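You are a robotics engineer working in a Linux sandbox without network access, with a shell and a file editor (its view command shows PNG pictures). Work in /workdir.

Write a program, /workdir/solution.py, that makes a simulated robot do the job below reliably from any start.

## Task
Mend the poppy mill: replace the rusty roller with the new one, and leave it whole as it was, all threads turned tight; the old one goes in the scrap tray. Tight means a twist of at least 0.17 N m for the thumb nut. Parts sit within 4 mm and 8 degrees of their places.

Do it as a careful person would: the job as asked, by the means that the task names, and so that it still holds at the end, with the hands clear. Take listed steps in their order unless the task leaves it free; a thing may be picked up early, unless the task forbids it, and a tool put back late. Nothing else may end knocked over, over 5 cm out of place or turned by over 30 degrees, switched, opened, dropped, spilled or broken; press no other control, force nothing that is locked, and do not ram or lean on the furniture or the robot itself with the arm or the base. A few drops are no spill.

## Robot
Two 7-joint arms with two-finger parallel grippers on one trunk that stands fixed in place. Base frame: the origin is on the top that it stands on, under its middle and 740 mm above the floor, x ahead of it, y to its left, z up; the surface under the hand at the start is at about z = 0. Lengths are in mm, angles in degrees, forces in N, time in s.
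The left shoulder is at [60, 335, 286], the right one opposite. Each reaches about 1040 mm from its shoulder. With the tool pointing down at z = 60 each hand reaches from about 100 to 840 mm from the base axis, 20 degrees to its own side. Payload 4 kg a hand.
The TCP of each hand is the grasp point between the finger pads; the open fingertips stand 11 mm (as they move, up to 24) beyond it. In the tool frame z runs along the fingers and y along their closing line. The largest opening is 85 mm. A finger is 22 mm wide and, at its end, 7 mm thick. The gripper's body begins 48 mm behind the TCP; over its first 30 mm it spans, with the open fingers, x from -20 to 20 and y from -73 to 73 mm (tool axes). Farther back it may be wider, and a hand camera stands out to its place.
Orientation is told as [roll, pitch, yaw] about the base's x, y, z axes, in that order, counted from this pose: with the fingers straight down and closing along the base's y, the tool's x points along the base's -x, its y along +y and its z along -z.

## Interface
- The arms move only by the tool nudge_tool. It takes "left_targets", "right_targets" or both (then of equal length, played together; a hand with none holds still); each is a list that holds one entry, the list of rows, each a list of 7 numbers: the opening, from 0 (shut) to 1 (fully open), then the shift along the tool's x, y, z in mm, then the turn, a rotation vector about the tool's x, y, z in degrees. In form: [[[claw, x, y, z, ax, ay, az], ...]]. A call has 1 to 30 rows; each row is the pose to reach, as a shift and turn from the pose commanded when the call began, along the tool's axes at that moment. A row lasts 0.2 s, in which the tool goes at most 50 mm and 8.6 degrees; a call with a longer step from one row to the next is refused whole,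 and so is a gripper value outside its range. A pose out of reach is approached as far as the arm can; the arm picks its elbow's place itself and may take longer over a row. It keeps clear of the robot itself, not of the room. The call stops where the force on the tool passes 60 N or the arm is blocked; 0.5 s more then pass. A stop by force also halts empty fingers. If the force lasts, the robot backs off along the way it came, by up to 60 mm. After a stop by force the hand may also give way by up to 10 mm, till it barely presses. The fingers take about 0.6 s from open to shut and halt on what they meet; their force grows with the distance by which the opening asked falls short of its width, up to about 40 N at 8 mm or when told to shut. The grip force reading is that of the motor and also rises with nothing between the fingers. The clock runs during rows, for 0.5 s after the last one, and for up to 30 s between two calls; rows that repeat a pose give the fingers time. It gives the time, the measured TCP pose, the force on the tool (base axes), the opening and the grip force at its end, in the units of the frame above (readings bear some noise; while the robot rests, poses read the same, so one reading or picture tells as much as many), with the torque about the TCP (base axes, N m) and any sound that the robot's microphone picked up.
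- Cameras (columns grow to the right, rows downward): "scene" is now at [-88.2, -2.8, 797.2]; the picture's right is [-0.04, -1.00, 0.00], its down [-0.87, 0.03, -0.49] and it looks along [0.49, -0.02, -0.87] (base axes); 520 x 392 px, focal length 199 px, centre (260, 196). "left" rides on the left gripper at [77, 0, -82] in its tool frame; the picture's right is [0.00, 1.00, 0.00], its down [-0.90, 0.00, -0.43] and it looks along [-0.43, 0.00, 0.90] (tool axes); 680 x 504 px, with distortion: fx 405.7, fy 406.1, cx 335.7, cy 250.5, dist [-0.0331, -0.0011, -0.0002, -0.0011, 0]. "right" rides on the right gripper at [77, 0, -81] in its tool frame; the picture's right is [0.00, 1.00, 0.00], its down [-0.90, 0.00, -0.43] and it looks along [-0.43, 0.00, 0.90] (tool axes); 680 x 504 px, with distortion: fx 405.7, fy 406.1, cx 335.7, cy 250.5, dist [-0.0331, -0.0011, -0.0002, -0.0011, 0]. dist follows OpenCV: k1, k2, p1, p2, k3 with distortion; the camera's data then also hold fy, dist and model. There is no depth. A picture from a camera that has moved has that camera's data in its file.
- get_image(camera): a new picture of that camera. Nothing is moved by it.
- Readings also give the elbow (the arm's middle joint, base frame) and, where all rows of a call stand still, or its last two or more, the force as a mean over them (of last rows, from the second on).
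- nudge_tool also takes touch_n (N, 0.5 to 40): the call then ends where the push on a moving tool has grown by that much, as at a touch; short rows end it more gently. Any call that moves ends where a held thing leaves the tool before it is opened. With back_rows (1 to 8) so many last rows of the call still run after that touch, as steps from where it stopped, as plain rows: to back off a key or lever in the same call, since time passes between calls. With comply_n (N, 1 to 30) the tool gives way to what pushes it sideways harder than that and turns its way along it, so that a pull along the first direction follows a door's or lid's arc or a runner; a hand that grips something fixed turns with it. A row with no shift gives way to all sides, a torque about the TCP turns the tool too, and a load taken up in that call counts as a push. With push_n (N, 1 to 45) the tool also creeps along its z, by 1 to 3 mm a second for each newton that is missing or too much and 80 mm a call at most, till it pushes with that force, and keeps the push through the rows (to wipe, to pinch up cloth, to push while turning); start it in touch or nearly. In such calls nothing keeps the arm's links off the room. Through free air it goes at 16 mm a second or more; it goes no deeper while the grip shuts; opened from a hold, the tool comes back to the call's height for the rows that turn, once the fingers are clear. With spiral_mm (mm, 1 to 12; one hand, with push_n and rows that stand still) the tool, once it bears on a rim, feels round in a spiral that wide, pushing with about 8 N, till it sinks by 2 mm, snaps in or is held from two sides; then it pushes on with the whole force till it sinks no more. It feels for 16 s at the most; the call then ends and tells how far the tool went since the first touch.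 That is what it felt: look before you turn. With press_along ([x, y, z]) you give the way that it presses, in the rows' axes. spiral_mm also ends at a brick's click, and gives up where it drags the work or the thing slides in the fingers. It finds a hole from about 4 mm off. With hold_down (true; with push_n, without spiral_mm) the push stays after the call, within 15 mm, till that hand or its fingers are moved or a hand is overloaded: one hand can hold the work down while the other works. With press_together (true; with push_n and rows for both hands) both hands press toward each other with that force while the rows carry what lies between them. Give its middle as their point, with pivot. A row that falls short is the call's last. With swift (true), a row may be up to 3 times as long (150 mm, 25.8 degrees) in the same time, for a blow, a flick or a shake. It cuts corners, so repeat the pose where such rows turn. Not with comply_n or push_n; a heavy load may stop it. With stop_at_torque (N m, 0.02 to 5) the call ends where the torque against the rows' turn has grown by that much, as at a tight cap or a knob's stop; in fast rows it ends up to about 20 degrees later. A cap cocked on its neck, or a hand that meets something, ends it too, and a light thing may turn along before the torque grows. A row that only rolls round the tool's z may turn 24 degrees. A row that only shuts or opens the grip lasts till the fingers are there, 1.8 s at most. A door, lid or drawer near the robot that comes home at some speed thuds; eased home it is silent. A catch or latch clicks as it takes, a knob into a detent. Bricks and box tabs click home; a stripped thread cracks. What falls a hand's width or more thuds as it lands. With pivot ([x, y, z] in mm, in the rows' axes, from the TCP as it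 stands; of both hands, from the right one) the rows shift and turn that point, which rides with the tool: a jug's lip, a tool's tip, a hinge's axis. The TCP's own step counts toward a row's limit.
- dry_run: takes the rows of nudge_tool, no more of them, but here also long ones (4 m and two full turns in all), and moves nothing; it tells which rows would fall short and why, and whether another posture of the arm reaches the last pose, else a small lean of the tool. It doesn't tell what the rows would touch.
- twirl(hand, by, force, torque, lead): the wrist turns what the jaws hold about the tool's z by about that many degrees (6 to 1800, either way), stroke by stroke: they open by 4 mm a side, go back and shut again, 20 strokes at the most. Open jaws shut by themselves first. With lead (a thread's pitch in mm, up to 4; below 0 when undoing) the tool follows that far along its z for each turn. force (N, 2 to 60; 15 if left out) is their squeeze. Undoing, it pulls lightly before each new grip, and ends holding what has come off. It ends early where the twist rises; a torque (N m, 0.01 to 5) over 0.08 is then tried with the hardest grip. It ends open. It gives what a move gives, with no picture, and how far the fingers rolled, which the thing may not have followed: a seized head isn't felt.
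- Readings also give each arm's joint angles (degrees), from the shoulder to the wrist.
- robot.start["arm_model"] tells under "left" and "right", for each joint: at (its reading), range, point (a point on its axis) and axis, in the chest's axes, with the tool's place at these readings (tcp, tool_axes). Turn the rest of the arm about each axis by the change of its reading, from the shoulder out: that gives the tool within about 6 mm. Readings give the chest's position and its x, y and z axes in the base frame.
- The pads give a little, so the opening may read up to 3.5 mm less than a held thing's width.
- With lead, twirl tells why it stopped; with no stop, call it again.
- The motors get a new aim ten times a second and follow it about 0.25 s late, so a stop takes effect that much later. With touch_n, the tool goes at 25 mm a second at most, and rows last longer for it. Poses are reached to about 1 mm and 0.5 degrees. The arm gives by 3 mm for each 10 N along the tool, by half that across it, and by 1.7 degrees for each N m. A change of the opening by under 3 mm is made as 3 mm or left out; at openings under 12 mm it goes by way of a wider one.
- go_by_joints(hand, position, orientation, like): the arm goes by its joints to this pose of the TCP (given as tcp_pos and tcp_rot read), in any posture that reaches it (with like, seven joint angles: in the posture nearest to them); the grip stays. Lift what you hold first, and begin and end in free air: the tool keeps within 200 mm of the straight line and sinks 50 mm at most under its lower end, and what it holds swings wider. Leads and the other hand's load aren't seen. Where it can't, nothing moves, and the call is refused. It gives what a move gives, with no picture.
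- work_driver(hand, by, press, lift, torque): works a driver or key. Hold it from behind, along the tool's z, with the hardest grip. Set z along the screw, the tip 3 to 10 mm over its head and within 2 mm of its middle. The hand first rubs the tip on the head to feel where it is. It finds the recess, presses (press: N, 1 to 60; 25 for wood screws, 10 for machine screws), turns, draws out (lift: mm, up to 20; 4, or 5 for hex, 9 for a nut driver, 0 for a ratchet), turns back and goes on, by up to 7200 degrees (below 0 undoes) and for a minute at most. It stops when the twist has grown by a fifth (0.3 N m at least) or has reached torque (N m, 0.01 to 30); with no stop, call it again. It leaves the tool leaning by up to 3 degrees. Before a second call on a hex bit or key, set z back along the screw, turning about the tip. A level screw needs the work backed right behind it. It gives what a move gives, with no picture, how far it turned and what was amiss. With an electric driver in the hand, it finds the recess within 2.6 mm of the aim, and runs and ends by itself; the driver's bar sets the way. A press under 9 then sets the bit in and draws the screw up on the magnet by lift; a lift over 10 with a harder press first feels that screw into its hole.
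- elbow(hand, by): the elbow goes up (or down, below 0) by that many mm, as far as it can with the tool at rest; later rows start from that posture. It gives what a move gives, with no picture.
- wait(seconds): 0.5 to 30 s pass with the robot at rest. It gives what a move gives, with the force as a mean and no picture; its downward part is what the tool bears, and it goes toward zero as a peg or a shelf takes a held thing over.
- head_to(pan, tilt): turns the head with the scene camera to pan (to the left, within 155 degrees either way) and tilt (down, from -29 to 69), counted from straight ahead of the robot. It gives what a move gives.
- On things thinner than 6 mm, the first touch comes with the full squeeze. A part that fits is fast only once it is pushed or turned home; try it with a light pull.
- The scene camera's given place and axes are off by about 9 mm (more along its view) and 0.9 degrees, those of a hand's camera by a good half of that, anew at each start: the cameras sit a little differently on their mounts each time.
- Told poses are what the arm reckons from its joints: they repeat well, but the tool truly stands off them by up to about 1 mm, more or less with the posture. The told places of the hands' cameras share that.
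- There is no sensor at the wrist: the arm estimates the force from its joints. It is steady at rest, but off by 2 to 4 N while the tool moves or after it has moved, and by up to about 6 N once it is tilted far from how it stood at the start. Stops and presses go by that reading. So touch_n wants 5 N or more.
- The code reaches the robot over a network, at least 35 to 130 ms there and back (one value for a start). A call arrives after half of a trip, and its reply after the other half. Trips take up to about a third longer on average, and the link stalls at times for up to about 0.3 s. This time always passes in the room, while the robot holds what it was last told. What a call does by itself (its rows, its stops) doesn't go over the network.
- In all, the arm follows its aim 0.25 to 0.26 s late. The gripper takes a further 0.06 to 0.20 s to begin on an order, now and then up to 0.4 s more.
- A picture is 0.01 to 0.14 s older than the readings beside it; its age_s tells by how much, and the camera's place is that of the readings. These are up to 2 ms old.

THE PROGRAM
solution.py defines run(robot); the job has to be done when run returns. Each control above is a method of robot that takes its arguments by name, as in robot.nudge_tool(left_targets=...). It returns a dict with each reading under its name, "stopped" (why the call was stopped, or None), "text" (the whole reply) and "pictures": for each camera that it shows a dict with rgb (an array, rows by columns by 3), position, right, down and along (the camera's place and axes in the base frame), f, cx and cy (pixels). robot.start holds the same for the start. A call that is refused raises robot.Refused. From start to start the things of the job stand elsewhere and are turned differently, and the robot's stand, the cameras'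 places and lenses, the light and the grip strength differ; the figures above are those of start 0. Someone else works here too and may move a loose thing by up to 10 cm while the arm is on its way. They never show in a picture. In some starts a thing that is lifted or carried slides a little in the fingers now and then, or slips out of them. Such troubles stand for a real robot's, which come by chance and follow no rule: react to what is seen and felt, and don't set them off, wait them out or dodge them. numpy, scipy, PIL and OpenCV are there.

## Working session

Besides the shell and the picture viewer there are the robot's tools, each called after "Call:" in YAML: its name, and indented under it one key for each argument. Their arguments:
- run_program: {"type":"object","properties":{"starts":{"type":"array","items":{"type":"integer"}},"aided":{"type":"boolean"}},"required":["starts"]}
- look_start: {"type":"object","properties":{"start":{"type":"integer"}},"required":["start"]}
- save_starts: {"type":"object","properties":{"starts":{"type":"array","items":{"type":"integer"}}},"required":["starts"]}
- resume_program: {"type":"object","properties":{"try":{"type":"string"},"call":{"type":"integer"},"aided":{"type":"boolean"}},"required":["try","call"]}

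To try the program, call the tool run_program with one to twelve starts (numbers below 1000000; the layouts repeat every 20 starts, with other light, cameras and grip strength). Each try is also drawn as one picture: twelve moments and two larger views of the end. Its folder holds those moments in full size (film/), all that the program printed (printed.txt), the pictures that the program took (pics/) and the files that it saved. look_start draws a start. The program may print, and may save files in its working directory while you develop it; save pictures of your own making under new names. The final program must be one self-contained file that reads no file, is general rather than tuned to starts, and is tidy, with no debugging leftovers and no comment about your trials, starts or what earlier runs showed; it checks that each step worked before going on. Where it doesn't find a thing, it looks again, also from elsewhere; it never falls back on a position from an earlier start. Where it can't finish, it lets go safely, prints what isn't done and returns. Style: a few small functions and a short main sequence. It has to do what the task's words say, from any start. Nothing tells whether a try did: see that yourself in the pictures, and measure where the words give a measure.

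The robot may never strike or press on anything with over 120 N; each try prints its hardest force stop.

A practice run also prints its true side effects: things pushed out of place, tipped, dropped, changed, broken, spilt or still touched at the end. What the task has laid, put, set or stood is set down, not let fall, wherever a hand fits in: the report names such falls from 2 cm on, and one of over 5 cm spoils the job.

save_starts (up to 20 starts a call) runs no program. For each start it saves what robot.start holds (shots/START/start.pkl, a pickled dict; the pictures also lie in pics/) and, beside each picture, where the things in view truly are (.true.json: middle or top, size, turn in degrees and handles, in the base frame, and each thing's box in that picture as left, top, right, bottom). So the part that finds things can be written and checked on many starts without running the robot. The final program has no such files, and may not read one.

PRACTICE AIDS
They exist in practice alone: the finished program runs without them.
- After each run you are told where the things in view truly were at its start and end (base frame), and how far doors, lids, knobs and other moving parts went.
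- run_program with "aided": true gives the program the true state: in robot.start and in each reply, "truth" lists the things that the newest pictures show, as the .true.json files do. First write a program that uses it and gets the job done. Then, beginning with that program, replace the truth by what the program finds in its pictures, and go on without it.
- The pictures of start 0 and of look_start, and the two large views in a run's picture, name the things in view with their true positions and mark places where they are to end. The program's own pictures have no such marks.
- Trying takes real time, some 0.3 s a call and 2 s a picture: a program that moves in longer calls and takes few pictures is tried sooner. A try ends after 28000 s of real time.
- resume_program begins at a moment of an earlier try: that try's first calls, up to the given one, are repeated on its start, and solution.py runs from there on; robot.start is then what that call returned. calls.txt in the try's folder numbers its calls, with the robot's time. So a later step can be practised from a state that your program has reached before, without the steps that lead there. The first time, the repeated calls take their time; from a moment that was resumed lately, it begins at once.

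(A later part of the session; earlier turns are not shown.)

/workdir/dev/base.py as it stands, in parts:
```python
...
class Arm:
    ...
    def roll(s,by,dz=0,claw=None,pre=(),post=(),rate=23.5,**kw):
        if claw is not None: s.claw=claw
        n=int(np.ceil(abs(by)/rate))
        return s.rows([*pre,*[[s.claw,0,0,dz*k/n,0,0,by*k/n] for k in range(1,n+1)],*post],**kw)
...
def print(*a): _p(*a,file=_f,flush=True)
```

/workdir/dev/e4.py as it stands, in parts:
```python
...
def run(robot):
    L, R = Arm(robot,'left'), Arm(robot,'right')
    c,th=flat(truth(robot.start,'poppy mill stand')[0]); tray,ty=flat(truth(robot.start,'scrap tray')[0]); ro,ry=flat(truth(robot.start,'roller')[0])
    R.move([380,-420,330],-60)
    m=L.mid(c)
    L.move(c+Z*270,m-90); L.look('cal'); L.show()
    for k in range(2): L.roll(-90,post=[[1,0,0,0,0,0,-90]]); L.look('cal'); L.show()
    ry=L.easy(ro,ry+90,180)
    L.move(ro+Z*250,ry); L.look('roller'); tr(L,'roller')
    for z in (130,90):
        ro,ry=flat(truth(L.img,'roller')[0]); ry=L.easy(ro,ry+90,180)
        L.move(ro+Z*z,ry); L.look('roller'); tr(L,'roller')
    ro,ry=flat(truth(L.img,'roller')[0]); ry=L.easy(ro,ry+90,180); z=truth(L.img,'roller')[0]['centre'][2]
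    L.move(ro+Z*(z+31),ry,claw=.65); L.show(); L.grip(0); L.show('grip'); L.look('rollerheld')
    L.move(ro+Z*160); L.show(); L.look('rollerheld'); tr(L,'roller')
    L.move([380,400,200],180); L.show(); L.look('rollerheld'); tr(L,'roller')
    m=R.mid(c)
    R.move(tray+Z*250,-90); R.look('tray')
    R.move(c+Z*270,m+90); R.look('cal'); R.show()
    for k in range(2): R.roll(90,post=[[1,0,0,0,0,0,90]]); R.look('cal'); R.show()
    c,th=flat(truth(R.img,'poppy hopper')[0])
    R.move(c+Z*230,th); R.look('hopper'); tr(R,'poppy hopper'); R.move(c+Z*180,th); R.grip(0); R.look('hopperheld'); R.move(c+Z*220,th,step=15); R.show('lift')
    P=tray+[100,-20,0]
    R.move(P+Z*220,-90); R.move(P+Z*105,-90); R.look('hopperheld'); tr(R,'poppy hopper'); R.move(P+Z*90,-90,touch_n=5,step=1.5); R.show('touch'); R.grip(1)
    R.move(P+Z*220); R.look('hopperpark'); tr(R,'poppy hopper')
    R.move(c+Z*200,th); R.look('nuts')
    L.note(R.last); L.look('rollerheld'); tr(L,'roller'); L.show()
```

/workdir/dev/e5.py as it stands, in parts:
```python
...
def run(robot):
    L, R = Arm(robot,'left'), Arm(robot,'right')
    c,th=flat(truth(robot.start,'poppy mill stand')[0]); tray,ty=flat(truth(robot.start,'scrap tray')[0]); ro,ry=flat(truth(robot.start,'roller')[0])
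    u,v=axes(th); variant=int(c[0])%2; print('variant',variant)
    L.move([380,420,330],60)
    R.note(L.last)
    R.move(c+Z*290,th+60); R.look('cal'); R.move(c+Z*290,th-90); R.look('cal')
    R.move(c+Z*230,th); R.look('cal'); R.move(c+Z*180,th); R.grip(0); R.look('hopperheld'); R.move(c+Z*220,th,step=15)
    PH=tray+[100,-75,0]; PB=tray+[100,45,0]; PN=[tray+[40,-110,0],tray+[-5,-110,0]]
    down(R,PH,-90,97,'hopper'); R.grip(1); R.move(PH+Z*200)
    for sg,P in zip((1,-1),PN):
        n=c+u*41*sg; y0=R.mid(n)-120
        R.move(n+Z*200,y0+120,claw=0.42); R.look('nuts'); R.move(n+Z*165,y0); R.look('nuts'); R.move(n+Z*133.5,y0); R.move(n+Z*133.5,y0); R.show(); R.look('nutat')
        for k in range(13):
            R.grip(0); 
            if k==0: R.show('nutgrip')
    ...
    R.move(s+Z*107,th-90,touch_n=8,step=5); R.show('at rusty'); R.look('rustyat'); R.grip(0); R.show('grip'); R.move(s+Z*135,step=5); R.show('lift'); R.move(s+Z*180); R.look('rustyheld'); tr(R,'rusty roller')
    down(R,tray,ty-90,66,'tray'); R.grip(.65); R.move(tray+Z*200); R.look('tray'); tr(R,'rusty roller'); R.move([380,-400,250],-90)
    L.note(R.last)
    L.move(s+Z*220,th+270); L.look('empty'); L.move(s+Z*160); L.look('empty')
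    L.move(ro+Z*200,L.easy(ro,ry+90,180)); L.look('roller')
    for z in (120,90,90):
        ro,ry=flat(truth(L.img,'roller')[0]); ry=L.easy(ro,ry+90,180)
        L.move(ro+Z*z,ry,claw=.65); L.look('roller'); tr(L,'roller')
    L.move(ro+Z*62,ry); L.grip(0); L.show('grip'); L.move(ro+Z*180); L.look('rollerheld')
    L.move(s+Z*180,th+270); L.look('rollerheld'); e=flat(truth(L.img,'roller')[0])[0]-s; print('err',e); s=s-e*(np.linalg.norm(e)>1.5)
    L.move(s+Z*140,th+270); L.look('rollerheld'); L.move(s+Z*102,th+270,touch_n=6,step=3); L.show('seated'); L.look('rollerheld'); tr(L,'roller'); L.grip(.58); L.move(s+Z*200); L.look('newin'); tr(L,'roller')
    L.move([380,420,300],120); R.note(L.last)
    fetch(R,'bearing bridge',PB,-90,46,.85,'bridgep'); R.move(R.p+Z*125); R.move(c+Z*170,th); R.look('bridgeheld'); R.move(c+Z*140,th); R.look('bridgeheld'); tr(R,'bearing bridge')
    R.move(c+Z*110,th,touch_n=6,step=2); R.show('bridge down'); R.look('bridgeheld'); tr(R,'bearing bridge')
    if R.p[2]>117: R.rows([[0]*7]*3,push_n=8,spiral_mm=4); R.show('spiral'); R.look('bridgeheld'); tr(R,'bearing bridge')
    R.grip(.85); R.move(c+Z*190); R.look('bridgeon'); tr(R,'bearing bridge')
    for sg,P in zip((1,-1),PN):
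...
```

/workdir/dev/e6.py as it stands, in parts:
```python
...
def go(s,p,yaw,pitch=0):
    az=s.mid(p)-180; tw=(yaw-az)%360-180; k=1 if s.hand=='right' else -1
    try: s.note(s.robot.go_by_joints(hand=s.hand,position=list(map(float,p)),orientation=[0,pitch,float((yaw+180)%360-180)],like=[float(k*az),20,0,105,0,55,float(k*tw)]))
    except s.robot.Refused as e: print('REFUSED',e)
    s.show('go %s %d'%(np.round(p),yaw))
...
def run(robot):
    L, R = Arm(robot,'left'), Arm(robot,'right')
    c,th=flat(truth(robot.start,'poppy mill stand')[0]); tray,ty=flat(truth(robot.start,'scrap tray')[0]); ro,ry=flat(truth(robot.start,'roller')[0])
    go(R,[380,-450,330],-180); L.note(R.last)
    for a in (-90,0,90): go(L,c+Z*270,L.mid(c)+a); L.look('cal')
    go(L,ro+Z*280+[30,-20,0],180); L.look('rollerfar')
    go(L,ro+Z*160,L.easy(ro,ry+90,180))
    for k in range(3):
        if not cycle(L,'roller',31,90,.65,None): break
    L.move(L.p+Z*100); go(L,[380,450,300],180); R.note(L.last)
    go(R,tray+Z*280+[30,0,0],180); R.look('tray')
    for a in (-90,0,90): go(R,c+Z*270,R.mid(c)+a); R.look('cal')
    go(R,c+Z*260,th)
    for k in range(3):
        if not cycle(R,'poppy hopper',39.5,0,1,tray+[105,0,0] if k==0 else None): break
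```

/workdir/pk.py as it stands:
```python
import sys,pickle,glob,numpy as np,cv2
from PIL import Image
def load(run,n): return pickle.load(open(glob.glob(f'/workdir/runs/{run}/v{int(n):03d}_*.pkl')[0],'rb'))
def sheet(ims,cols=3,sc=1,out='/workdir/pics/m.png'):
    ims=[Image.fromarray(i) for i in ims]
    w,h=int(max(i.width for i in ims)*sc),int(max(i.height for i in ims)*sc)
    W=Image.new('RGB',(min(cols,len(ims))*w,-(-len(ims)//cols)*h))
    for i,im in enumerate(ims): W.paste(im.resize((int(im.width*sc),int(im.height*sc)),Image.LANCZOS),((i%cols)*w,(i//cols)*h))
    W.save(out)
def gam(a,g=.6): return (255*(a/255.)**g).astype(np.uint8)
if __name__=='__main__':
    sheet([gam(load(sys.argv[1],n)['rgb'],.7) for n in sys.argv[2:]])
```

```bash
cd /workdir; mkdir -p src; cat > src/a_head.py <<'E'
"""Mend the poppy mill: take it apart, swap the rusty roller for the new one, and build it up again.

Things are found by fitting solid models to the edges in the hand cameras' pictures.
A pose is a 4 x 4 matrix in the base frame (mm). A hand's z points back along its fingers and
its y along their closing line; a part's z points up and its x along its length.
"""
import itertools

import cv2
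import numpy as np
from numpy.linalg import inv, norm
from scipy.optimize import least_squares
from scipy.spatial import ConvexHull, cKDTree
from scipy.spatial.transform import Rotation


class Trouble(Exception):
    """A step did not work."""


# ---------------------------------------------------------------- poses

def frame(x=0.0, y=0.0, z=0.0, yaw=0.0, pitch=0.0, roll=0.0):
    pose = np.eye(4)
    pose[:3, :3] = Rotation.from_euler("xyz", [roll, pitch, yaw], degrees=True).as_matrix()
    pose[:3, 3] = x, y, z
    return pose


def apply(pose, points):
    return np.asarray(points) @ pose[:3, :3].T + pose[:3, 3]


def yaw_of(pose):
    return np.degrees(np.arctan2(pose[1, 0] - pose[0, 1], pose[0, 0] + pose[1, 1]))


def tilt_of(pose):
    return np.degrees(np.arccos(np.clip(pose[2, 2], -1, 1)))


def wrap(angle, period=360):
    return (angle + period / 2) % period - period / 2


def at_height(pose, z):
    return frame(z=z - pose[2, 3]) @ pose


def gap(a, b):
    return norm(a[:3, 3] - b[:3, 3])


def turn_between(a, b):
    return Rotation.from_matrix(a[:3, :3].T @ b[:3, :3]).as_rotvec(degrees=True)


E
cat > src/b_shape.py <<'E'
# ---------------------------------------------------------------- models

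def box(length, width, low, high, x=0.0, y=0.0):
    return np.array([(x + i * length / 2, y + j * width / 2, z)
                     for z in (low, high) for i, j in ((1, 1), (-1, 1), (-1, -1), (1, -1))])


def oblong(length, width, z):
    return box(length, width, z, z)[:4]


def circle(radius, z, x=0.0):
    angles = np.linspace(0, 2 * np.pi, 28 if radius > 8 else 14, endpoint=False)
    return np.c_[x + radius * np.cos(angles), radius * np.sin(angles), np.full(len(angles), z)]


def drum(radius, low, high, x=0.0):
    return np.vstack([circle(radius, low, x), circle(radius, high, x)])


def lying_drum(radius, start, end):
    return drum(radius, start, end)[:, ::-1]


def edge_samples(a, b, face, other_face):
    """Rows of point, direction and the normals of the two faces that meet in the edge a-b."""
    count = int(np.clip(norm(b - a) / 2.5, 1, 40))
    return [(a + (b - a) * (k + 0.5) / count, (b - a) / norm(b - a), face, other_face) for k in range(count)]


class Shape:
    """Convex solids, with the outlines of holes in their tops and spots of a known colour."""

    def __init__(self, solids, holes=(), colour=None, spots=(), period=180):
        self.solids, self.holes, self.colour, self.period = solids, holes, colour, period
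        self.spots = np.reshape(spots, (-1, 3))
        self.planes, rows = [], []
        for hull in map(ConvexHull, solids):
            self.planes.append(np.unique(hull.equations.round(5), axis=0))
            faces = hull.equations[:, :3]
            for i, neighbours in enumerate(hull.neighbors):
                for j in neighbours[(neighbours > i) & (faces[neighbours] @ faces[i] < 0.999)]:
                    ends = hull.points[np.intersect1d(hull.simplices[i], hull.simplices[j])]
                    rows += edge_samples(*ends, faces[i], faces[j])
        for hole in holes:
            for a, b in zip(hole, np.roll(hole, 1, axis=0)):
                rows += edge_samples(a, b, (0, 0, 1), (0, 0, 1))
        self.points, self.directions, self.face, self.other_face = np.array(rows, float).transpose(1, 0, 2)
        self.radius = norm(self.points[:, :2], axis=1).max()

    def hides(self, pose, points, eye):
        points, eye = apply(inv(pose), points), apply(inv(pose), eye)
        hidden = np.zeros(len(points), bool)
        for planes in self.planes:
            slope = (eye - points) @ planes[:, :3].T + 1e-9
            cut = -(points @ planes[:, :3].T + planes[:, 3] + 0.2) / slope
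            hidden |= np.where(slope < 0, cut, 0).max(axis=1) < np.where(slope > 0, cut, 1).min(axis=1)
        return hidden

    def outline(self, pose, eye, screens=()):
        """The edge points, with their directions, that show from the eye past the screening shapes."""
        sight = apply(inv(pose), eye) - self.points
        one, other = (sight * self.face).sum(axis=1) > 0, (sight * self.other_face).sum(axis=1) > 0
        sharp = (self.face * self.other_face).sum(axis=1) < 0.85
        shown = np.flatnonzero(np.where(sharp, one | other, one ^ other))
        for shape, place in [(self, pose), *screens]:
            shown = shown[~shape.hides(place, apply(pose, self.points[shown]), eye)]
        return self.points[shown], self.directions[shown]


def joined(*pieces, **traits):
    return Shape([apply(pose, solid) for shape, pose in pieces for solid in shape.solids],
                 [apply(pose, hole) for shape, pose in pieces for hole in shape.holes], **traits)


def fingers(opening):
    half = opening / 2
    tip = 32 - np.sqrt(57.2 ** 2 - (half - 5) ** 2)
    pad = box(24, 9, tip - 1, tip + 40, y=half + 4)
    link = np.vstack([box(24, 8, tip + 12, tip + 13, y=half + 7), box(36, 44, tip + 45, 60, y=half + 20)])
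    return Shape([solid * (1, side, 1) for solid in (pad, link) for side in (1, -1)])


E
cat > src/c_models.py <<'E'
BOARD_TOP = 14
STUD_X, SLOT_Y = 41, 17.5
SIDES = (1, -1)

STAND = Shape([box(140, 110, 0, 12)]
              + [box(12, width, 12, 81, side * STUD_X, y) for side in SIDES
                 for width, y in ((13, -29.5), (24, 0), (13, 29.5))]
              + [drum(3, 81, 103, side * STUD_X) for side in SIDES],
              colour="blue", spots=oblong(128, 98, 12))
BRIDGE = Shape([box(100, 56, 16, 24)],
               [oblong(40, 32, 24)] + [circle(4, 24, side * STUD_X) for side in SIDES])
NUT = Shape([drum(12.2, 6, 17)], [circle(3.2, 17)], period=0)
HOPPER = Shape([box(104, 58, 77, 87), np.vstack([oblong(46, 38, 33), oblong(103, 57, 77)]), box(46, 38, 9, 33)],
               [oblong(96, 50, 87)], "blue", np.vstack([oblong(100, 20, 87), oblong(60, 54, 87)]))
ROLLER_SOLIDS = [lying_drum(17, -20, 20), lying_drum(5, -49, 49), lying_drum(10, 49, 59), lying_drum(10, -59, -49)]
ROLLER_SPOTS = [(x, 0, 0) for x in (-54, -35, -12, -4, 4, 12, 35, 54)]
NEW_ROLLER = Shape(ROLLER_SOLIDS, colour="grey", spots=ROLLER_SPOTS)
OLD_ROLLER = Shape(ROLLER_SOLIDS, colour="rust", spots=ROLLER_SPOTS)
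TRAY = Shape([box(160, 90, 20, 22)], colour="grey", spots=np.vstack([oblong(130, 60, 15), oblong(50, 60, 15)]))
BRIDGE_SEAT, HOPPER_SEAT = frame(z=68), frame(z=83)
MILL = joined((STAND, frame()), (BRIDGE, BRIDGE_SEAT), (HOPPER, HOPPER_SEAT),
              colour="blue", spots=apply(HOPPER_SEAT, HOPPER.spots))


E
cat > src/d_vision.py <<'E'
# ---------------------------------------------------------------- seeing

BINS = 8


class Shot:
    """A picture with its edges and colours. mount corrects the camera's told pose."""

    def __init__(self, picture, mount, screens=()):
        self.picture, self.screens = picture, list(screens)
        self.told = np.eye(4)
        self.told[:3] = np.transpose([picture[key] for key in ("right", "down", "along", "position")])
        self.camera = self.told @ mount
        self.eye = self.camera[:3, 3]
        rgb = cv2.GaussianBlur(np.float32(picture["rgb"]) / 255, (0, 0), 0.9)
        self.size = np.array(rgb.shape[1::-1])
        self.find_edges(rgb)
        red, green, blue = cv2.GaussianBlur(rgb, (0, 0), 1.2).transpose(2, 0, 1) + 0.02
        masks = {"blue": blue > 1.45 * red, "grey": (blue > 0.66 * red) & (blue < 1.5 * red),
                 "rust": green < 0.58 * red}
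        self.colour_distance = {name: distance_to(mask) for name, mask in masks.items()}

    def find_edges(self, rgb):
        lab = cv2.cvtColor(rgb ** 0.75, cv2.COLOR_RGB2Lab)
        self.gradient = [cv2.Sobel(lab, cv2.CV_32F, *axis) for axis in ((1, 0), (0, 1))]
        gx, gy = self.gradient
        angle = 0.5 * np.arctan2(2 * (gx * gy).sum(axis=2), (gx * gx - gy * gy).sum(axis=2))
        strength = np.sqrt((gx * gx + gy * gy).sum(axis=2))
        self.grain = np.median(strength) + 1
        scaled = np.minimum(100 * strength / self.grain, 20000)
        steps = np.int16(scaled * np.cos(angle)), np.int16(scaled * np.sin(angle))
        ways = [abs(wrap(angle * BINS / np.pi - way, BINS)) < 1 for way in range(BINS)]
        levels = [cv2.Canny(*steps, low, 1.5 * low, L2gradient=True) > 0 for low in (180, 450)]
        self.edge_distance = np.array([[distance_to(edges & way) for way in ways] for edges in levels])

    def project(self, points, camera=None):
        local = apply(inv(self.camera if camera is None else camera), points)
        depth = np.maximum(local[..., 2], 1)
        x, y = np.clip(local[..., 0] / depth, -2, 2), np.clip(local[..., 1] / depth, -2, 2)
        lens, r2 = self.picture, np.minimum(x * x + y * y, 4)
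        k1, k2, p1, p2, k3 = lens.get("dist", (0,) * 5)
        radial = 1 + r2 * (k1 + r2 * (k2 + r2 * k3)) + 2 * (p1 * y + p2 * x)
        return np.stack([lens["cx"] + lens["f"] * (x * radial + p2 * r2),
                         lens["cy"] + lens.get("fy", lens["f"]) * (y * radial + p1 * r2)], axis=-1)

    def inside(self, pixels):
        return ((pixels > 2) & (pixels < self.size - 3)).all(axis=-1)

    def cells(self, pixels):
        cells = np.clip(pixels + 0.5, 0, self.size - 1).astype(int)
        return cells[..., 1], cells[..., 0]

    def pixels_and_normals(self, points, directions):
        pixels = self.project(points)
        along = self.project(points + directions) - pixels
        return pixels, along[..., ::-1] * (1, -1) / (norm(along, axis=-1, keepdims=True) + 1e-9)

    def edge_score(self, points, directions, slack):
        """How near, from 0 to 1, each set of model points lies to edges that run their way."""
        pixels, normals = self.pixels_and_normals(points, directions)
        way = np.rint(np.arctan2(normals[..., 1], normals[..., 0]) * BINS / np.pi).astype(int) % BINS
        rows, columns = self.cells(pixels)
        near = np.maximum(0, 1 - (self.edge_distance[:, way, rows, columns] / slack) ** 2).mean(axis=0)
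        return np.where(self.inside(pixels), near, 0.25).mean(axis=-1)

    def colour_score(self, colour, points, slack):
        pixels = self.project(points)
        return ((self.colour_distance[colour][self.cells(pixels)] <= slack) & self.inside(pixels)).mean(axis=-1)

    def nearest_edges(self, pixels, normals, reach):
        """For each pixel, the offset along its normal to the likeliest edge, and a weight for that edge."""
        offsets = np.arange(-2 * reach - 1, 2 * reach + 2) / 2
        line = np.float32(pixels[:, None] + offsets[:, None] * normals[:, None])
        gx, gy = (cv2.remap(g, line, None, cv2.INTER_LINEAR) / self.grain for g in self.gradient)
        nx, ny = normals.T[:, :, None, None]
        across, along = norm(gx * nx + gy * ny, axis=2), norm(gx * ny - gy * nx, axis=2)
        before, here, after = across[:, :-2], across[:, 1:-1], across[:, 2:]
        peak = (here >= before) & (here > after) & (here > 1.3 * along[:, 1:-1])
        weight = peak * np.clip((here - 1.2) / 2, 0, 1)
        offset = offsets[1:-1] + (after - before) / (4 * np.maximum(2 * here - before - after, 1e-6)) * peak
        best = np.arange(len(line)), (weight * here ** 0.3 * np.exp(-2 * (offset / reach) ** 2)).argmax(axis=1)
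        return offset[best], weight[best]


def distance_to(mask):
    return cv2.distanceTransform(np.uint8(~mask), cv2.DIST_L2, 3)


class Fit:
    """A shape's pose drawn onto the edges of a shot, and the share of its outline that found one.

    freedom tells how far x, y, z, yaw, pitch and roll may be expected to differ from the guess.
    """

    def __init__(self, shot, shape, guess, freedom):
        self.shot, self.pose, self.support = shot, guess, 0.0
        change, freedom = np.zeros(6), np.array(freedom, float)
        for reach in (5, 4, 3, 2):
            points, directions = shape.outline(self.pose, shot.eye, shot.screens)
            pixels, normals = shot.pixels_and_normals(apply(self.pose, points), directions @ self.pose[:3, :3].T)
            seen = shot.inside(pixels)
            if seen.sum() < max(15, 0.4 * len(seen)):
                return
            self.points, self.normals = points[seen], normals[seen]
            offsets, self.weights = shot.nearest_edges(pixels[seen], self.normals, reach)
            self.edges = pixels[seen] + offsets[:, None] * self.normals
            change = least_squares(lambda c: np.r_[self.misfit(guess @ frame(*c * freedom)), c], change).x
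            self.pose = guess @ frame(*change * freedom)
        self.support = np.mean(self.weights * (abs(self.offsets(self.pose)) < 1.5))
        if shape.colour:
            self.support *= min(1, 0.4 + shot.colour_score(shape.colour, apply(self.pose, shape.spots), 2))

    def offsets(self, pose, camera=None):
        return ((self.shot.project(apply(pose, self.points), camera) - self.edges) * self.normals).sum(axis=1)

    def misfit(self, pose, camera=None):
        offsets = self.offsets(pose, camera)
        return self.weights * offsets / (1 + offsets ** 2) ** 0.3


def grid(reach, step):
    """Shifts that fill a box of these half sizes."""
    axes = [np.arange(-(r // step), r // step + 1) * step for r in reach]
    return np.stack(np.meshgrid(*axes), axis=-1).reshape(-1, len(reach))


def best_shifts(shot, shape, pose, shifts, step, keep):
    """The few shifts of the pose that match the shot best, as pairs of score and pose."""
    slack = 1.5 + step * shot.picture["f"] / norm(shot.eye - apply(pose, shape.points.mean(axis=0)))
    if shape.colour and len(shifts) > 1000:
        shifts = shifts[shot.colour_score(shape.colour, apply(pose, shape.spots) + shifts[:, None], slack / 2) > 0.6]
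    points, directions = shape.outline(pose, shot.eye, shot.screens if np.ptp(np.r_[0, shifts.ravel()]) < 50 else ())
    if len(points) < 15 or not len(shifts):
        return []
    points, directions = apply(pose, points), directions @ pose[:3, :3].T
    for count, left in ((20, 400), (60, 60), (240, keep)):
        if len(shifts) > left or left == keep:
            some = np.linspace(0, len(points) - 1, min(count, len(points))).astype(int)
            scores = shot.edge_score(points[some] + shifts[:, None], directions[some], slack)
            order = np.argsort(-scores)[:left]
            shifts, scores = shifts[order], scores[order]
    return [(score, frame(*shift) @ pose) for score, shift in zip(scores, shifts)]


def search(shot, shape, guess, reach, turn, freedom=(5, 5, 0, 3, 0, 0), axis="yaw"):
    """The best fit within reach (x, y, z) of the guess and within a turn about one of its axes."""
    def ranked(pose, shifts, step, turn, keep):
        angles = grid([turn], np.degrees(1.4 * step / shape.radius))[:, 0]
        found = [hit for angle in angles
                 for hit in best_shifts(shot, shape, pose @ frame(**{axis: angle}), shifts, step, keep)]
        return [pose for _, pose in sorted(found, key=lambda hit: -hit[0])]

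    step = float(np.clip(max(reach) / 6, 1.5, max(2, shape.radius / 13)))
    turn = min(turn, shape.period / 2) if axis == "yaw" else turn
    seeds = []
    for pose in ranked(guess, grid(reach, step), step, turn, 20):
        if len(seeds) < (6 if max(reach) > 30 else 2) and all(gap(pose, seed) > 3 * step for seed in seeds):
            seeds.append(pose)
    fits = [Fit(shot, shape, guess, freedom)]
    for pose in seeds:
        fine = step
        while fine > 1.5:
            fine /= 2
            near = grid(np.minimum(reach, 3 * fine), fine)
            pose = (ranked(pose, near, fine, min(turn, np.degrees(3 * fine / shape.radius)), 1) or [pose])[0]
        fits.append(Fit(shot, shape, pose, freedom))
    return max(fits, key=lambda fit: fit.support)


def solve_mount(fits):
    """The camera's error on its mount, and the pose on the board, that suit these fits of one thing."""
    def pose(values):
        return frame(*values[6:8], BOARD_TOP, values[8])

    def misfit(values):
        mount = frame(*values[:6])
        return np.concatenate([values[:6] / (3, 3, 5, 0.4, 0.4, 0.4)]
                              + [fit.misfit(pose(values), fit.shot.told @ mount) for fit in fits])

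    values = least_squares(misfit, np.r_[np.zeros(6), fits[0].pose[:2, 3], yaw_of(fits[0].pose)]).x
    return frame(*values[:6]), pose(values)


E
cat > vis.py <<'E'
import os; os.environ['OMP_NUM_THREADS']='1'; os.environ['OPENBLAS_NUM_THREADS']='1'
import glob,pickle,time
for f in sorted(glob.glob('/workdir/src/[a-d]_*.py')): exec(open(f).read())
from pk import sheet,gam,load
np.set_printoptions(precision=2,suppress=True,linewidth=170)
DOWN=np.diag([-1.,1,-1])
def pics(run,tag): return [dict(pickle.load(open(f,'rb')),file=f) for f in sorted(glob.glob(f'/workdir/runs/{run}/v*_{tag}.pkl'))]
def hand(p):
    H=np.eye(4); H[:3,:3]=p['R']@DOWN; H[:3,3]=p['p']; return H
def shot(p,mount=np.eye(4),scr=()): return Shot(p,mount,[(fingers(p['opening']),hand(p)),*scr])
def tru(p,name,dz): return [frame(*(np.array(t['centre'])-[0,0,dz]),t['yaw']) for t in p['truth'] if t['name']==name and 'centre' in t]
def six(T): return np.r_[T[:3,3],Rotation.from_matrix(T[:3,:3]).as_euler('xyz',degrees=True)[::-1]]
def draw(s,items,crop=True,k=2,g=.6):
    im=cv2.resize(gam(s.picture['rgb'],g),None,fx=k,fy=k,interpolation=cv2.INTER_CUBIC); al=[]
    for shape,pose in items:
        pts,_=shape.outline(pose,s.eye,s.screens); px=(s.project(apply(pose,pts))+.5)*k-.5; al.append(px)
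        for x,y in px: cv2.circle(im,(int(x*16),int(y*16)),12,(0,255,0),-1,cv2.LINE_AA,4)
    if crop:
        al=np.vstack(al); a=np.maximum(al.min(0)-25,0).astype(int); b=(al.max(0)+25).astype(int); im=im[a[1]:b[1],a[0]:b[0]]
    return np.ascontiguousarray(im)
def fitsheet(ims,cols,w,h):
    sheet([cv2.resize(i,None,fx=min(w/i.shape[1],h/i.shape[0]),fy=min(w/i.shape[1],h/i.shape[0]),interpolation=cv2.INTER_AREA) for i in ims],cols)
E
cat > t_cal.py <<'E'
from vis import *
import sys
M={}
for run in [os.path.basename(d) for pat in sys.argv[1:] for d in sorted(glob.glob('runs/'+pat))]:
    for h in ('left','right'):
        P=[p for p in pics(run,'cal') if p['hand']==h]
        if not P: continue
        t0=time.time(); T=at_height(tru(P[0],'poppy mill stand',52)[0],14)
        fits=[search(shot(p),MILL,T,(15,15,10),3,(5,5,5,2,1,1)) for p in P]
        m,pose=solve_mount(fits)
        f2=[Fit(shot(p,m),MILL,pose,(1,1,1,.3,.2,.2)) for p in P]; m,pose=solve_mount(f2)
        M[run,h]=m
        print(run[-8:],h[0],np.array([f.support for f in fits]),'m',six(m),'err',six(inv(T)@pose)[[0,1,3]],'spread %.2f'%max(gap(f.pose,pose) for f in f2),'%.1fs'%(time.time()-t0))
old=pickle.load(open('mounts.pkl','rb')) if os.path.exists('mounts.pkl') else {}
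pickle.dump({**old,**M},open('mounts.pkl','wb'))
E
python3 t_cal.py '008_start[07]' 008_start15 '007_start1' '009_start10[345]'
cat > t_show.py <<'E'
from vis import *
M=pickle.load(open('mounts.pkl','rb')); run='008_start0'; ims=[]
for n,shape,name,dz in ((2,MILL,'poppy mill stand',52),(31,STAND,'poppy mill stand',52),(50,BRIDGE,'bearing bridge',12),(54,NUT,'thumb nut',9),(46,HOPPER,'poppy hopper',44),(34,OLD_ROLLER,'rusty roller',0)):
    p=load(run,n); s=shot(p,M[run,'right']); T=tru(p,name,dz)[0]; f=search(s,shape,T,(4,4,2),2,(2,2,1,1,.3,.3)); print(name,f.support,six(inv(T)@f.pose)); ims.append(draw(s,[(shape,f.pose)],k=3))
fitsheet(ims,3,640,560)
E
python3 t_show.py
```

```text
8_start0 r [0.83 0.79 0.73] m [-0.67 -0.97  1.5   0.16  0.22  0.12] err [ 0.48 -0.43 -0.35] spread 0.84 2.1s
8_start7 r [0.78 0.8  0.63] m [ 3.7  -0.86 15.1  -0.02  0.34  0.29] err [-0.43 -0.05  0.07] spread 5.52 2.0s
_start15 r [0.75 0.77 0.67] m [-1.4   0.69 -1.34  0.07  0.26 -0.32] err [ 0.49  0.05 -0.93] spread 0.56 1.9s
7_start1 l [0.77 0.67 0.77] m [ 0.69  1.4   0.73 -0.04 -0.   -0.07] err [ 0.04 -0.83  0.57] spread 0.67 1.9s
7_start1 r [0.74 0.86 0.8 ] m [-2.22 -2.67  0.11 -0.12 -0.15  0.41] err [ 0.28 -0.89  0.33] spread 0.53 1.9s
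start103 l [0.76 0.71 0.75] m [0.21 0.63 1.32 0.06 0.07 0.19] err [-0.87  0.35  0.05] spread 0.29 1.8s
start103 r [0.78 0.8  0.75] m [ 0.09 -0.88 10.61  0.15 -0.15  0.56] err [ 0.56  0.34 -0.07] spread 3.92 2.0s
start104 l [0.79 0.76 0.7 ] m [-5.09  1.8  -0.28  0.26  0.33 -0.46] err [-0.34  0.1   0.04] spread 0.72 2.0s
start104 r [0.78 0.79 0.81] m [ 1.1   0.15  8.6   0.24  0.56 -0.32] err [0.65 0.35 0.24] spread 0.31 2.0s
start105 l [0.79 0.77 0.83] m [  2.98   4.45 -10.08   0.01   0.23  -0.53] err [-0.12 -0.62  0.67] spread 0.33 1.9s
start105 r [0.76 0.79 0.77] m [ 2.92  6.43 -0.87 -0.21 -0.13 -0.22] err [ 0.45 -0.28 -0.11] spread 0.40 1.9s
poppy mill stand 0.7836557574613363 [ 1.18 -0.75 -0.41 -0.31 -0.35 -0.07]
poppy mill stand 0.47458595271263204 [ 1.27 -1.02  0.52 -0.83 -0.45 -0.49]
bearing bridge 0.7958980638889576 [ 1.08 -1.16  0.7  -0.78 -0.63  0.24]
thumb nut 0.9327950845395547 [-1.22 -0.82 -0.74  0.1  -0.04 -0.06]
poppy hopper 0.9508088804190761 [ 0.08 -1.47 -1.22 -0.52  0.04  0.11]
rusty roller 0.7633790824506272 [-0.25 -1.72 -0.67 -1.26 -0.07  0.  ]
```

View /workdir/pics/m.png

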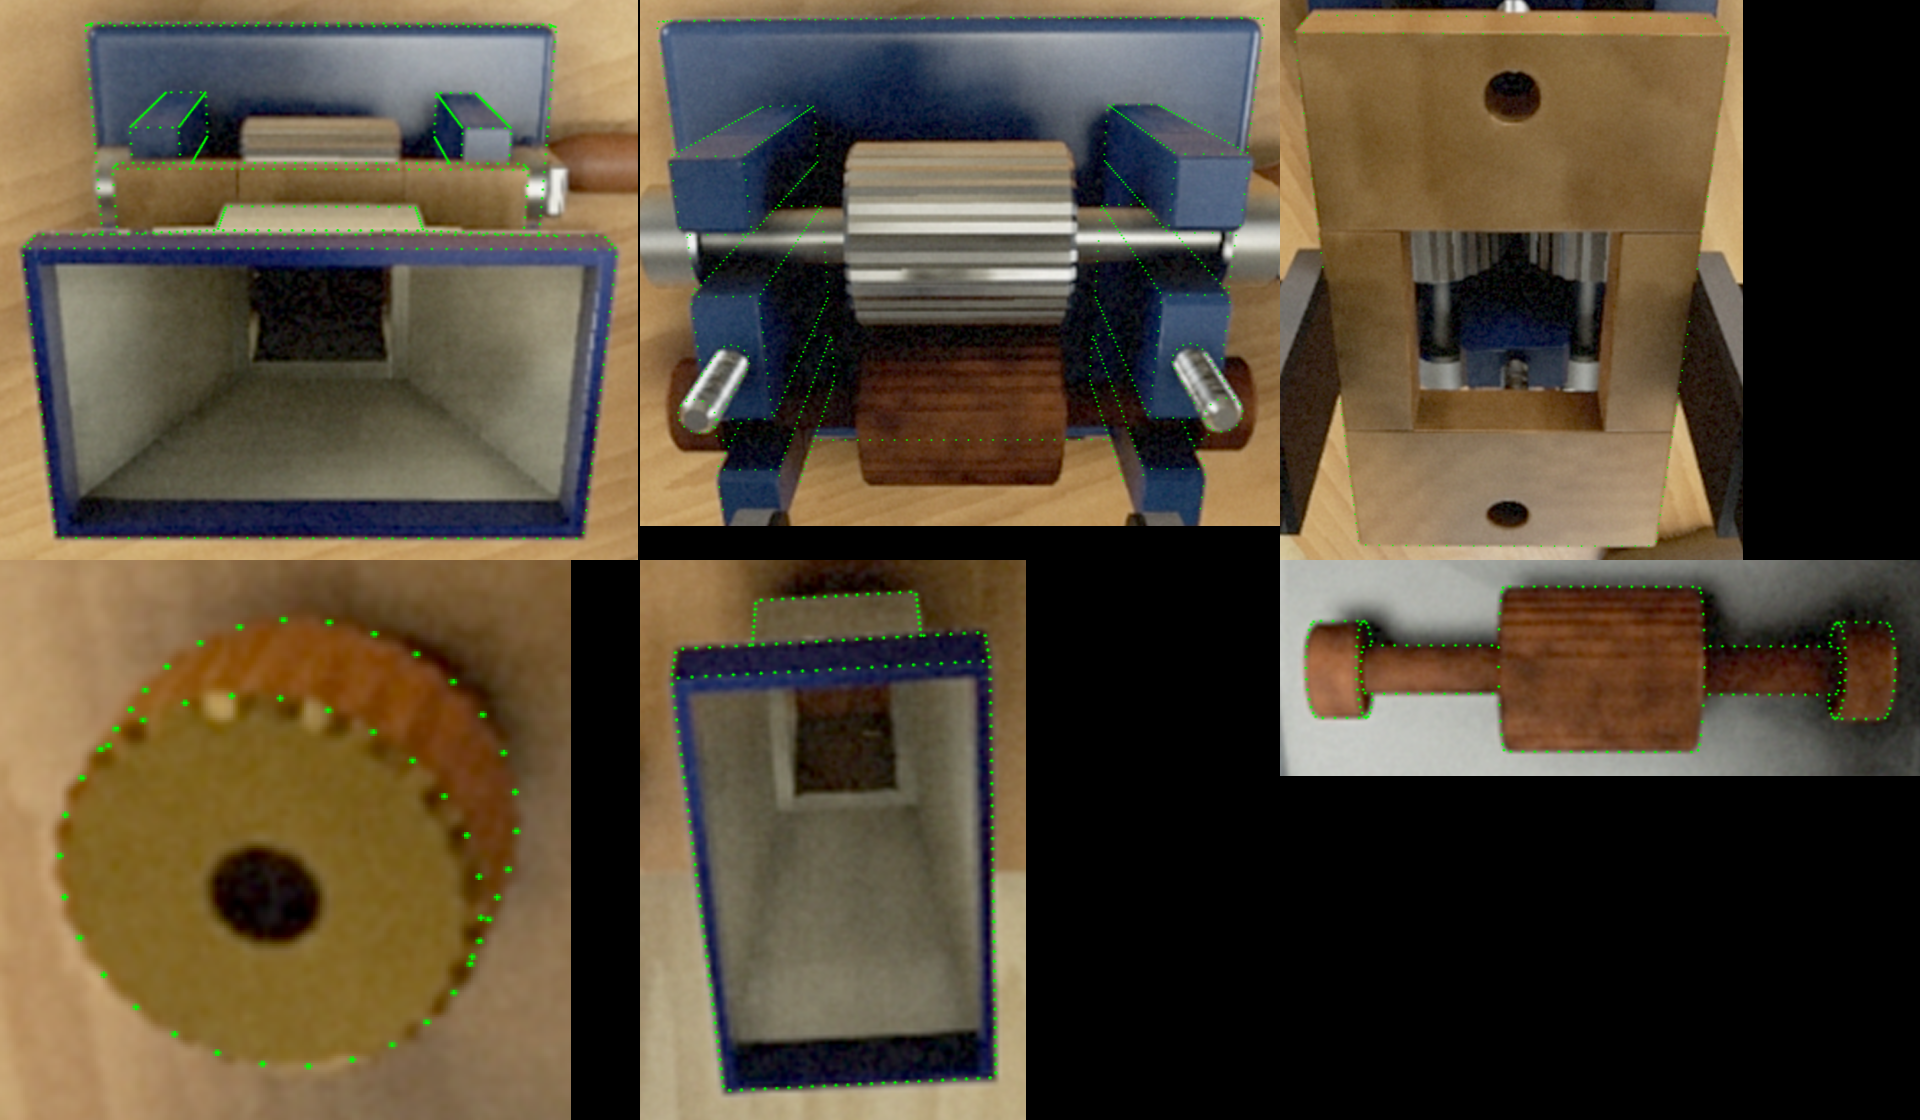

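```bash
cd /workdir; sed -i 's/rows += edge_samples(a, b, (0, 0, 1), (0, 0, 1))/rows += edge_samples(a, b, (0, 0, 1), (0, 0, 0))/' src/b_shape.py; sed -i 's/(15,15,10),3/(18,18,18),3/' t_cal.py
python3 t_cal.py '008_start[07]' 008_start15 '007_*' '009_*' | awk '{print}' > cal.txt; sort -t' ' -k1 cal.txt | awk '{ if ($(NF-1)>0.75) print }'; wc -l cal.txt
cat > t_dim.py <<'E'
from vis import *
M=pickle.load(open('mounts.pkl','rb'))
def dims(shape,name,dz,sets,free=(3,3,.7,1,.3,.3),groups=None):
    F=[]
    for run,tags in sets:
        for tag in tags:
            for p in pics(run,tag):
                if (run,p['hand']) not in M: continue
                for T in tru(p,name,dz):
                    s=shot(p,M[run,p['hand']]); f=search(s,shape,T,(3,3,0),1,free)
                    if f.support>.35: s.edge_distance=s.gradient=s.colour_distance=None; f.T=T; F.append(f)
    parts=list(shape.solids)+list(shape.holes)
    own=cKDTree(np.vstack([Shape([q]).points if i<len(shape.solids) else np.array([r[0] for a,b in zip(q,np.roll(q,1,0)) for r in edge_samples(a,b,0,0)]) for i,q in enumerate(parts)]))
    lab=np.concatenate([[i]*(len(Shape([q]).points) if i<len(shape.solids) else sum(len(edge_samples(a,b,0,0)) for a,b in zip(q,np.roll(q,1,0)))) for i,q in enumerate(parts)])
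    lo=np.array([q.min(0) for q in parts]); hi=np.array([q.max(0) for q in parts]); n=len(parts)
    for f in F: f.k=lab[own.query(f.points)[1]]; f.w=(f.points-lo[f.k])/np.maximum(hi-lo,1e-6)[f.k]; f.p0=f.points
    def res(x):
        d=x[:6*n].reshape(n,2,3); out=[x[:6*n]*.5]
        for j,f in enumerate(F):
            f.points=f.p0+d[f.k,0]*(1-f.w)+d[f.k,1]*f.w; c=x[6*n+4*j:6*n+4*j+4]
            P=f.pose@frame(*c); e=six(inv(f.T)@P)
            out+= [f.misfit(P),e[:3]*1.5,c[3:]]
        return np.concatenate(out)
    x=least_squares(res,np.zeros(6*n+4*len(F)),max_nfev=8).x; d=x[:6*n].reshape(n,2,3)
    print(name,len(F),'support',np.percentile([f.support for f in F],[0,50,100]))
    for i in range(n): a,b=lo[i]+d[i,0],hi[i]+d[i,1]; print('  ',i,'lo',a,'hi',b,'size',(b-a)[:2])
R=['008_start0','008_start15','008_start7']
dims(STAND,'poppy mill stand',51.7,[(r,['open']) for r in R])
dims(BRIDGE,'bearing bridge',12,[(r,['bridgepnear','bridgepat','bridgenear','bridgepfar']) for r in R])
dims(HOPPER,'poppy hopper',43.7,[(r,['hopper','hopperheld','hopperpark']) for r in ('007_start1','007_start2','007_start14')])
dims(NEW_ROLLER,'roller',0,[(r,['roller','rollerheld']) for r in ('007_start1','007_start2')])
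dims(NUT,'thumb nut',8.7,[(r,['nutpnear','nutpat','nutpark']) for r in R[:2]])
dims(TRAY,'scrap tray',11,[(f'009_start{k}',['tray','held']) for k in (104,105,106)])
E
python3 t_dim.py
```

```text
7_start1 l [0.67 0.63 0.7 ] m [ 0.95  1.59  1.12 -0.08 -0.05 -0.01] err [ 0.04 -0.79  0.61] spread 1.03 2.2s
7_start1 r [0.66 0.8  0.7 ] m [-0.04 -1.18 -4.29 -0.23 -0.5   0.34] err [ 0.29 -1.03  0.28] spread 1.52 2.3s
8_start0 r [0.75 0.71 0.59] m [-0.74 -0.89  1.68  0.17  0.24  0.15] err [ 0.5  -0.42 -0.35] spread 0.80 2.3s
8_start7 r [0.71 0.69 0.54] m [ 5.13 -0.09 11.02 -0.17 -0.    0.1 ] err [-0.47 -0.21 -0.01] spread 1.43 2.4s
start103 r [0.72 0.73 0.67] m [ 0.9   1.43 10.44 -0.22 -0.39  0.81] err [-0.66 -0.14 -0.08] spread 0.79 2.1s
start104 l [0.72 0.69 0.7 ] m [-5.46  5.5  -5.05  0.28  0.34 -0.14] err [-0.66  0.27  0.1 ] spread 1.57 2.4s
start104 r [0.64 0.7  0.71] m [ 0.56  3.19  4.31  0.3   0.64 -0.16] err [0.79 0.4  0.24] spread 1.12 2.3s
start105 r [0.72 0.7  0.72] m [ 3.4   9.61 -6.96 -0.15 -0.21 -0.2 ] err [ 0.33 -0.2  -0.31] spread 1.06 2.2s
start106 l [0.74 0.68 0.67] m [ 3.67  4.82 -7.36 -0.02  0.21 -0.55] err [0.01 0.61 0.3 ] spread 2.81 2.3s
start106 r [0.7  0.7  0.75] m [-0.95  3.91 -9.35  0.13  0.43  0.19] err [-1.09  0.52  0.19] spread 0.95 2.2s
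start108 l [0.74 0.71 0.68] m [ 3.43  4.    0.59 -0.03  0.15  0.31] err [-0.57 -1.57  0.53] spread 1.27 2.3s
start108 r [0.68 0.7  0.71] m [-4.01  6.44 -7.93  0.38  0.28 -0.25] err [-0.27 -0.38 -0.06] spread 2.72 2.1s
start109 l [0.73 0.7  0.68] m [ -2.16  -0.34 -11.87   0.2    0.32   0.24] err [ 1.06 -0.37 -0.11] spread 2.21 2.3s
start109 r [0.65 0.71 0.74] m [-1.46  4.51  4.05  0.18  0.08  0.3 ] err [-0.52  0.8  -0.24] spread 0.79 2.2s
start111 l [0.73 0.59 0.68] m [ 3.36  0.28 -1.87 -0.05  0.02  0.21] err [1.1  0.2  0.37] spread 2.69 2.3s
start112 l [0.74 0.66 0.71] m [-1.28  3.48 -1.67  0.1   0.31 -0.1 ] err [-0.77 -0.43 -0.45] spread 0.85 2.0s
start113 r [0.67 0.73 0.7 ] m [ -1.14   0.54 -14.09  -0.09  -0.29  -0.28] err [ 0.27  0.   -0.62] spread 1.16 2.2s
start116 l [0.61 0.65 0.61] m [-5.51 -4.24  7.12  0.05  0.02  0.14] err [ 0.5  -0.85  0.52] spread 1.07 2.3s
start117 r [0.72 0.72 0.72] m [-0.42  4.68 -2.77  0.09  0.24  0.05] err [-0.06 -0.25  0.26] spread 1.12 2.4s
35 cal.txt
poppy mill stand 9 support [0.35 0.48 0.64]
   0 lo [-70.11 -55.3    3.58] hi [71.06 55.27 10.68] size [141.17 110.57]
   1 lo [ 35.95 -35.99  12.14] hi [ 47.72 -23.32  81.66] size [11.77 12.67]
   2 lo [ 35.89 -12.38  13.45] hi [48.11 12.29 81.59] size [12.23 24.67]
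   3 lo [36.03 23.41 12.29] hi [48.06 35.94 81.97] size [12.03 12.53]
   4 lo [-46.77 -36.17  12.24] hi [-35.09 -23.52  81.02] size [11.68 12.65]
   5 lo [-46.88 -12.49  12.91] hi [-34.83  12.23  81.59] size [12.06 24.72]
   6 lo [-47.05  23.2   12.04] hi [-35.11  35.88  81.66] size [11.94 12.68]
   7 lo [38.72 -3.12 82.63] hi [ 45.16   2.66 102.53] size [6.44 5.78]
   8 lo [-44.02  -3.34  81.47] hi [-37.97   2.93 102.83] size [6.05 6.27]
bearing bridge 12 support [0.44 0.8  0.98]
   0 lo [-49.75 -27.99  16.24] hi [49.9  27.82 26.52] size [99.64 55.82]
   1 lo [-20.04 -15.99  26.81] hi [19.46 15.81 24.  ] size [39.51 31.8 ]
   2 lo [37.57 -3.62 26.26] hi [44.47  3.45 24.  ] size [6.91 7.07]
   3 lo [-44.65  -3.69  26.75] hi [-37.28   3.63  24.  ] size [7.38 7.32]
poppy hopper 12 support [0.52 0.59 0.69]
   0 lo [-51.59 -29.39  75.5 ] hi [52.11 28.56 87.18] size [103.7   57.95]
   1 lo [-51.5 -28.5  33. ] hi [51.5 28.5 77. ] size [103.  57.]
   2 lo [-23. -19.   9.] hi [23. 19. 33.] size [46. 38.]
   3 lo [-48.22 -25.91  86.73] hi [49.53 24.96 87.  ] size [97.75 50.87]
roller 14 support [0.62 0.76 0.87]
   0 lo [-19.09 -17.16 -16.03] hi [19.81 16.27 18.7 ] size [38.9  33.43]
   1 lo [-47.6   -5.09  -3.94] hi [48.35  4.08  6.55] size [95.95  9.17]
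   2 lo [ 49.15 -10.26  -8.78] hi [58.52  9.14 11.17] size [ 9.37 19.39]
   3 lo [-57.72 -10.02  -8.84] hi [-48.19   9.38  11.24] size [ 9.53 19.4 ]
thumb nut 18 support [0.76 0.9  0.98]
   0 lo [-12.42 -12.87   6.78] hi [12.29 11.97 16.56] size [24.71 24.83]
   1 lo [-3.11 -3.36 17.9 ] hi [ 2.93  2.53 17.  ] size [6.04 5.89]
scrap tray 12 support [0.38 0.78 0.93]
   0 lo [-78.62 -46.35  23.35] hi [80.07 43.23 23.51] size [158.68  89.57]
```

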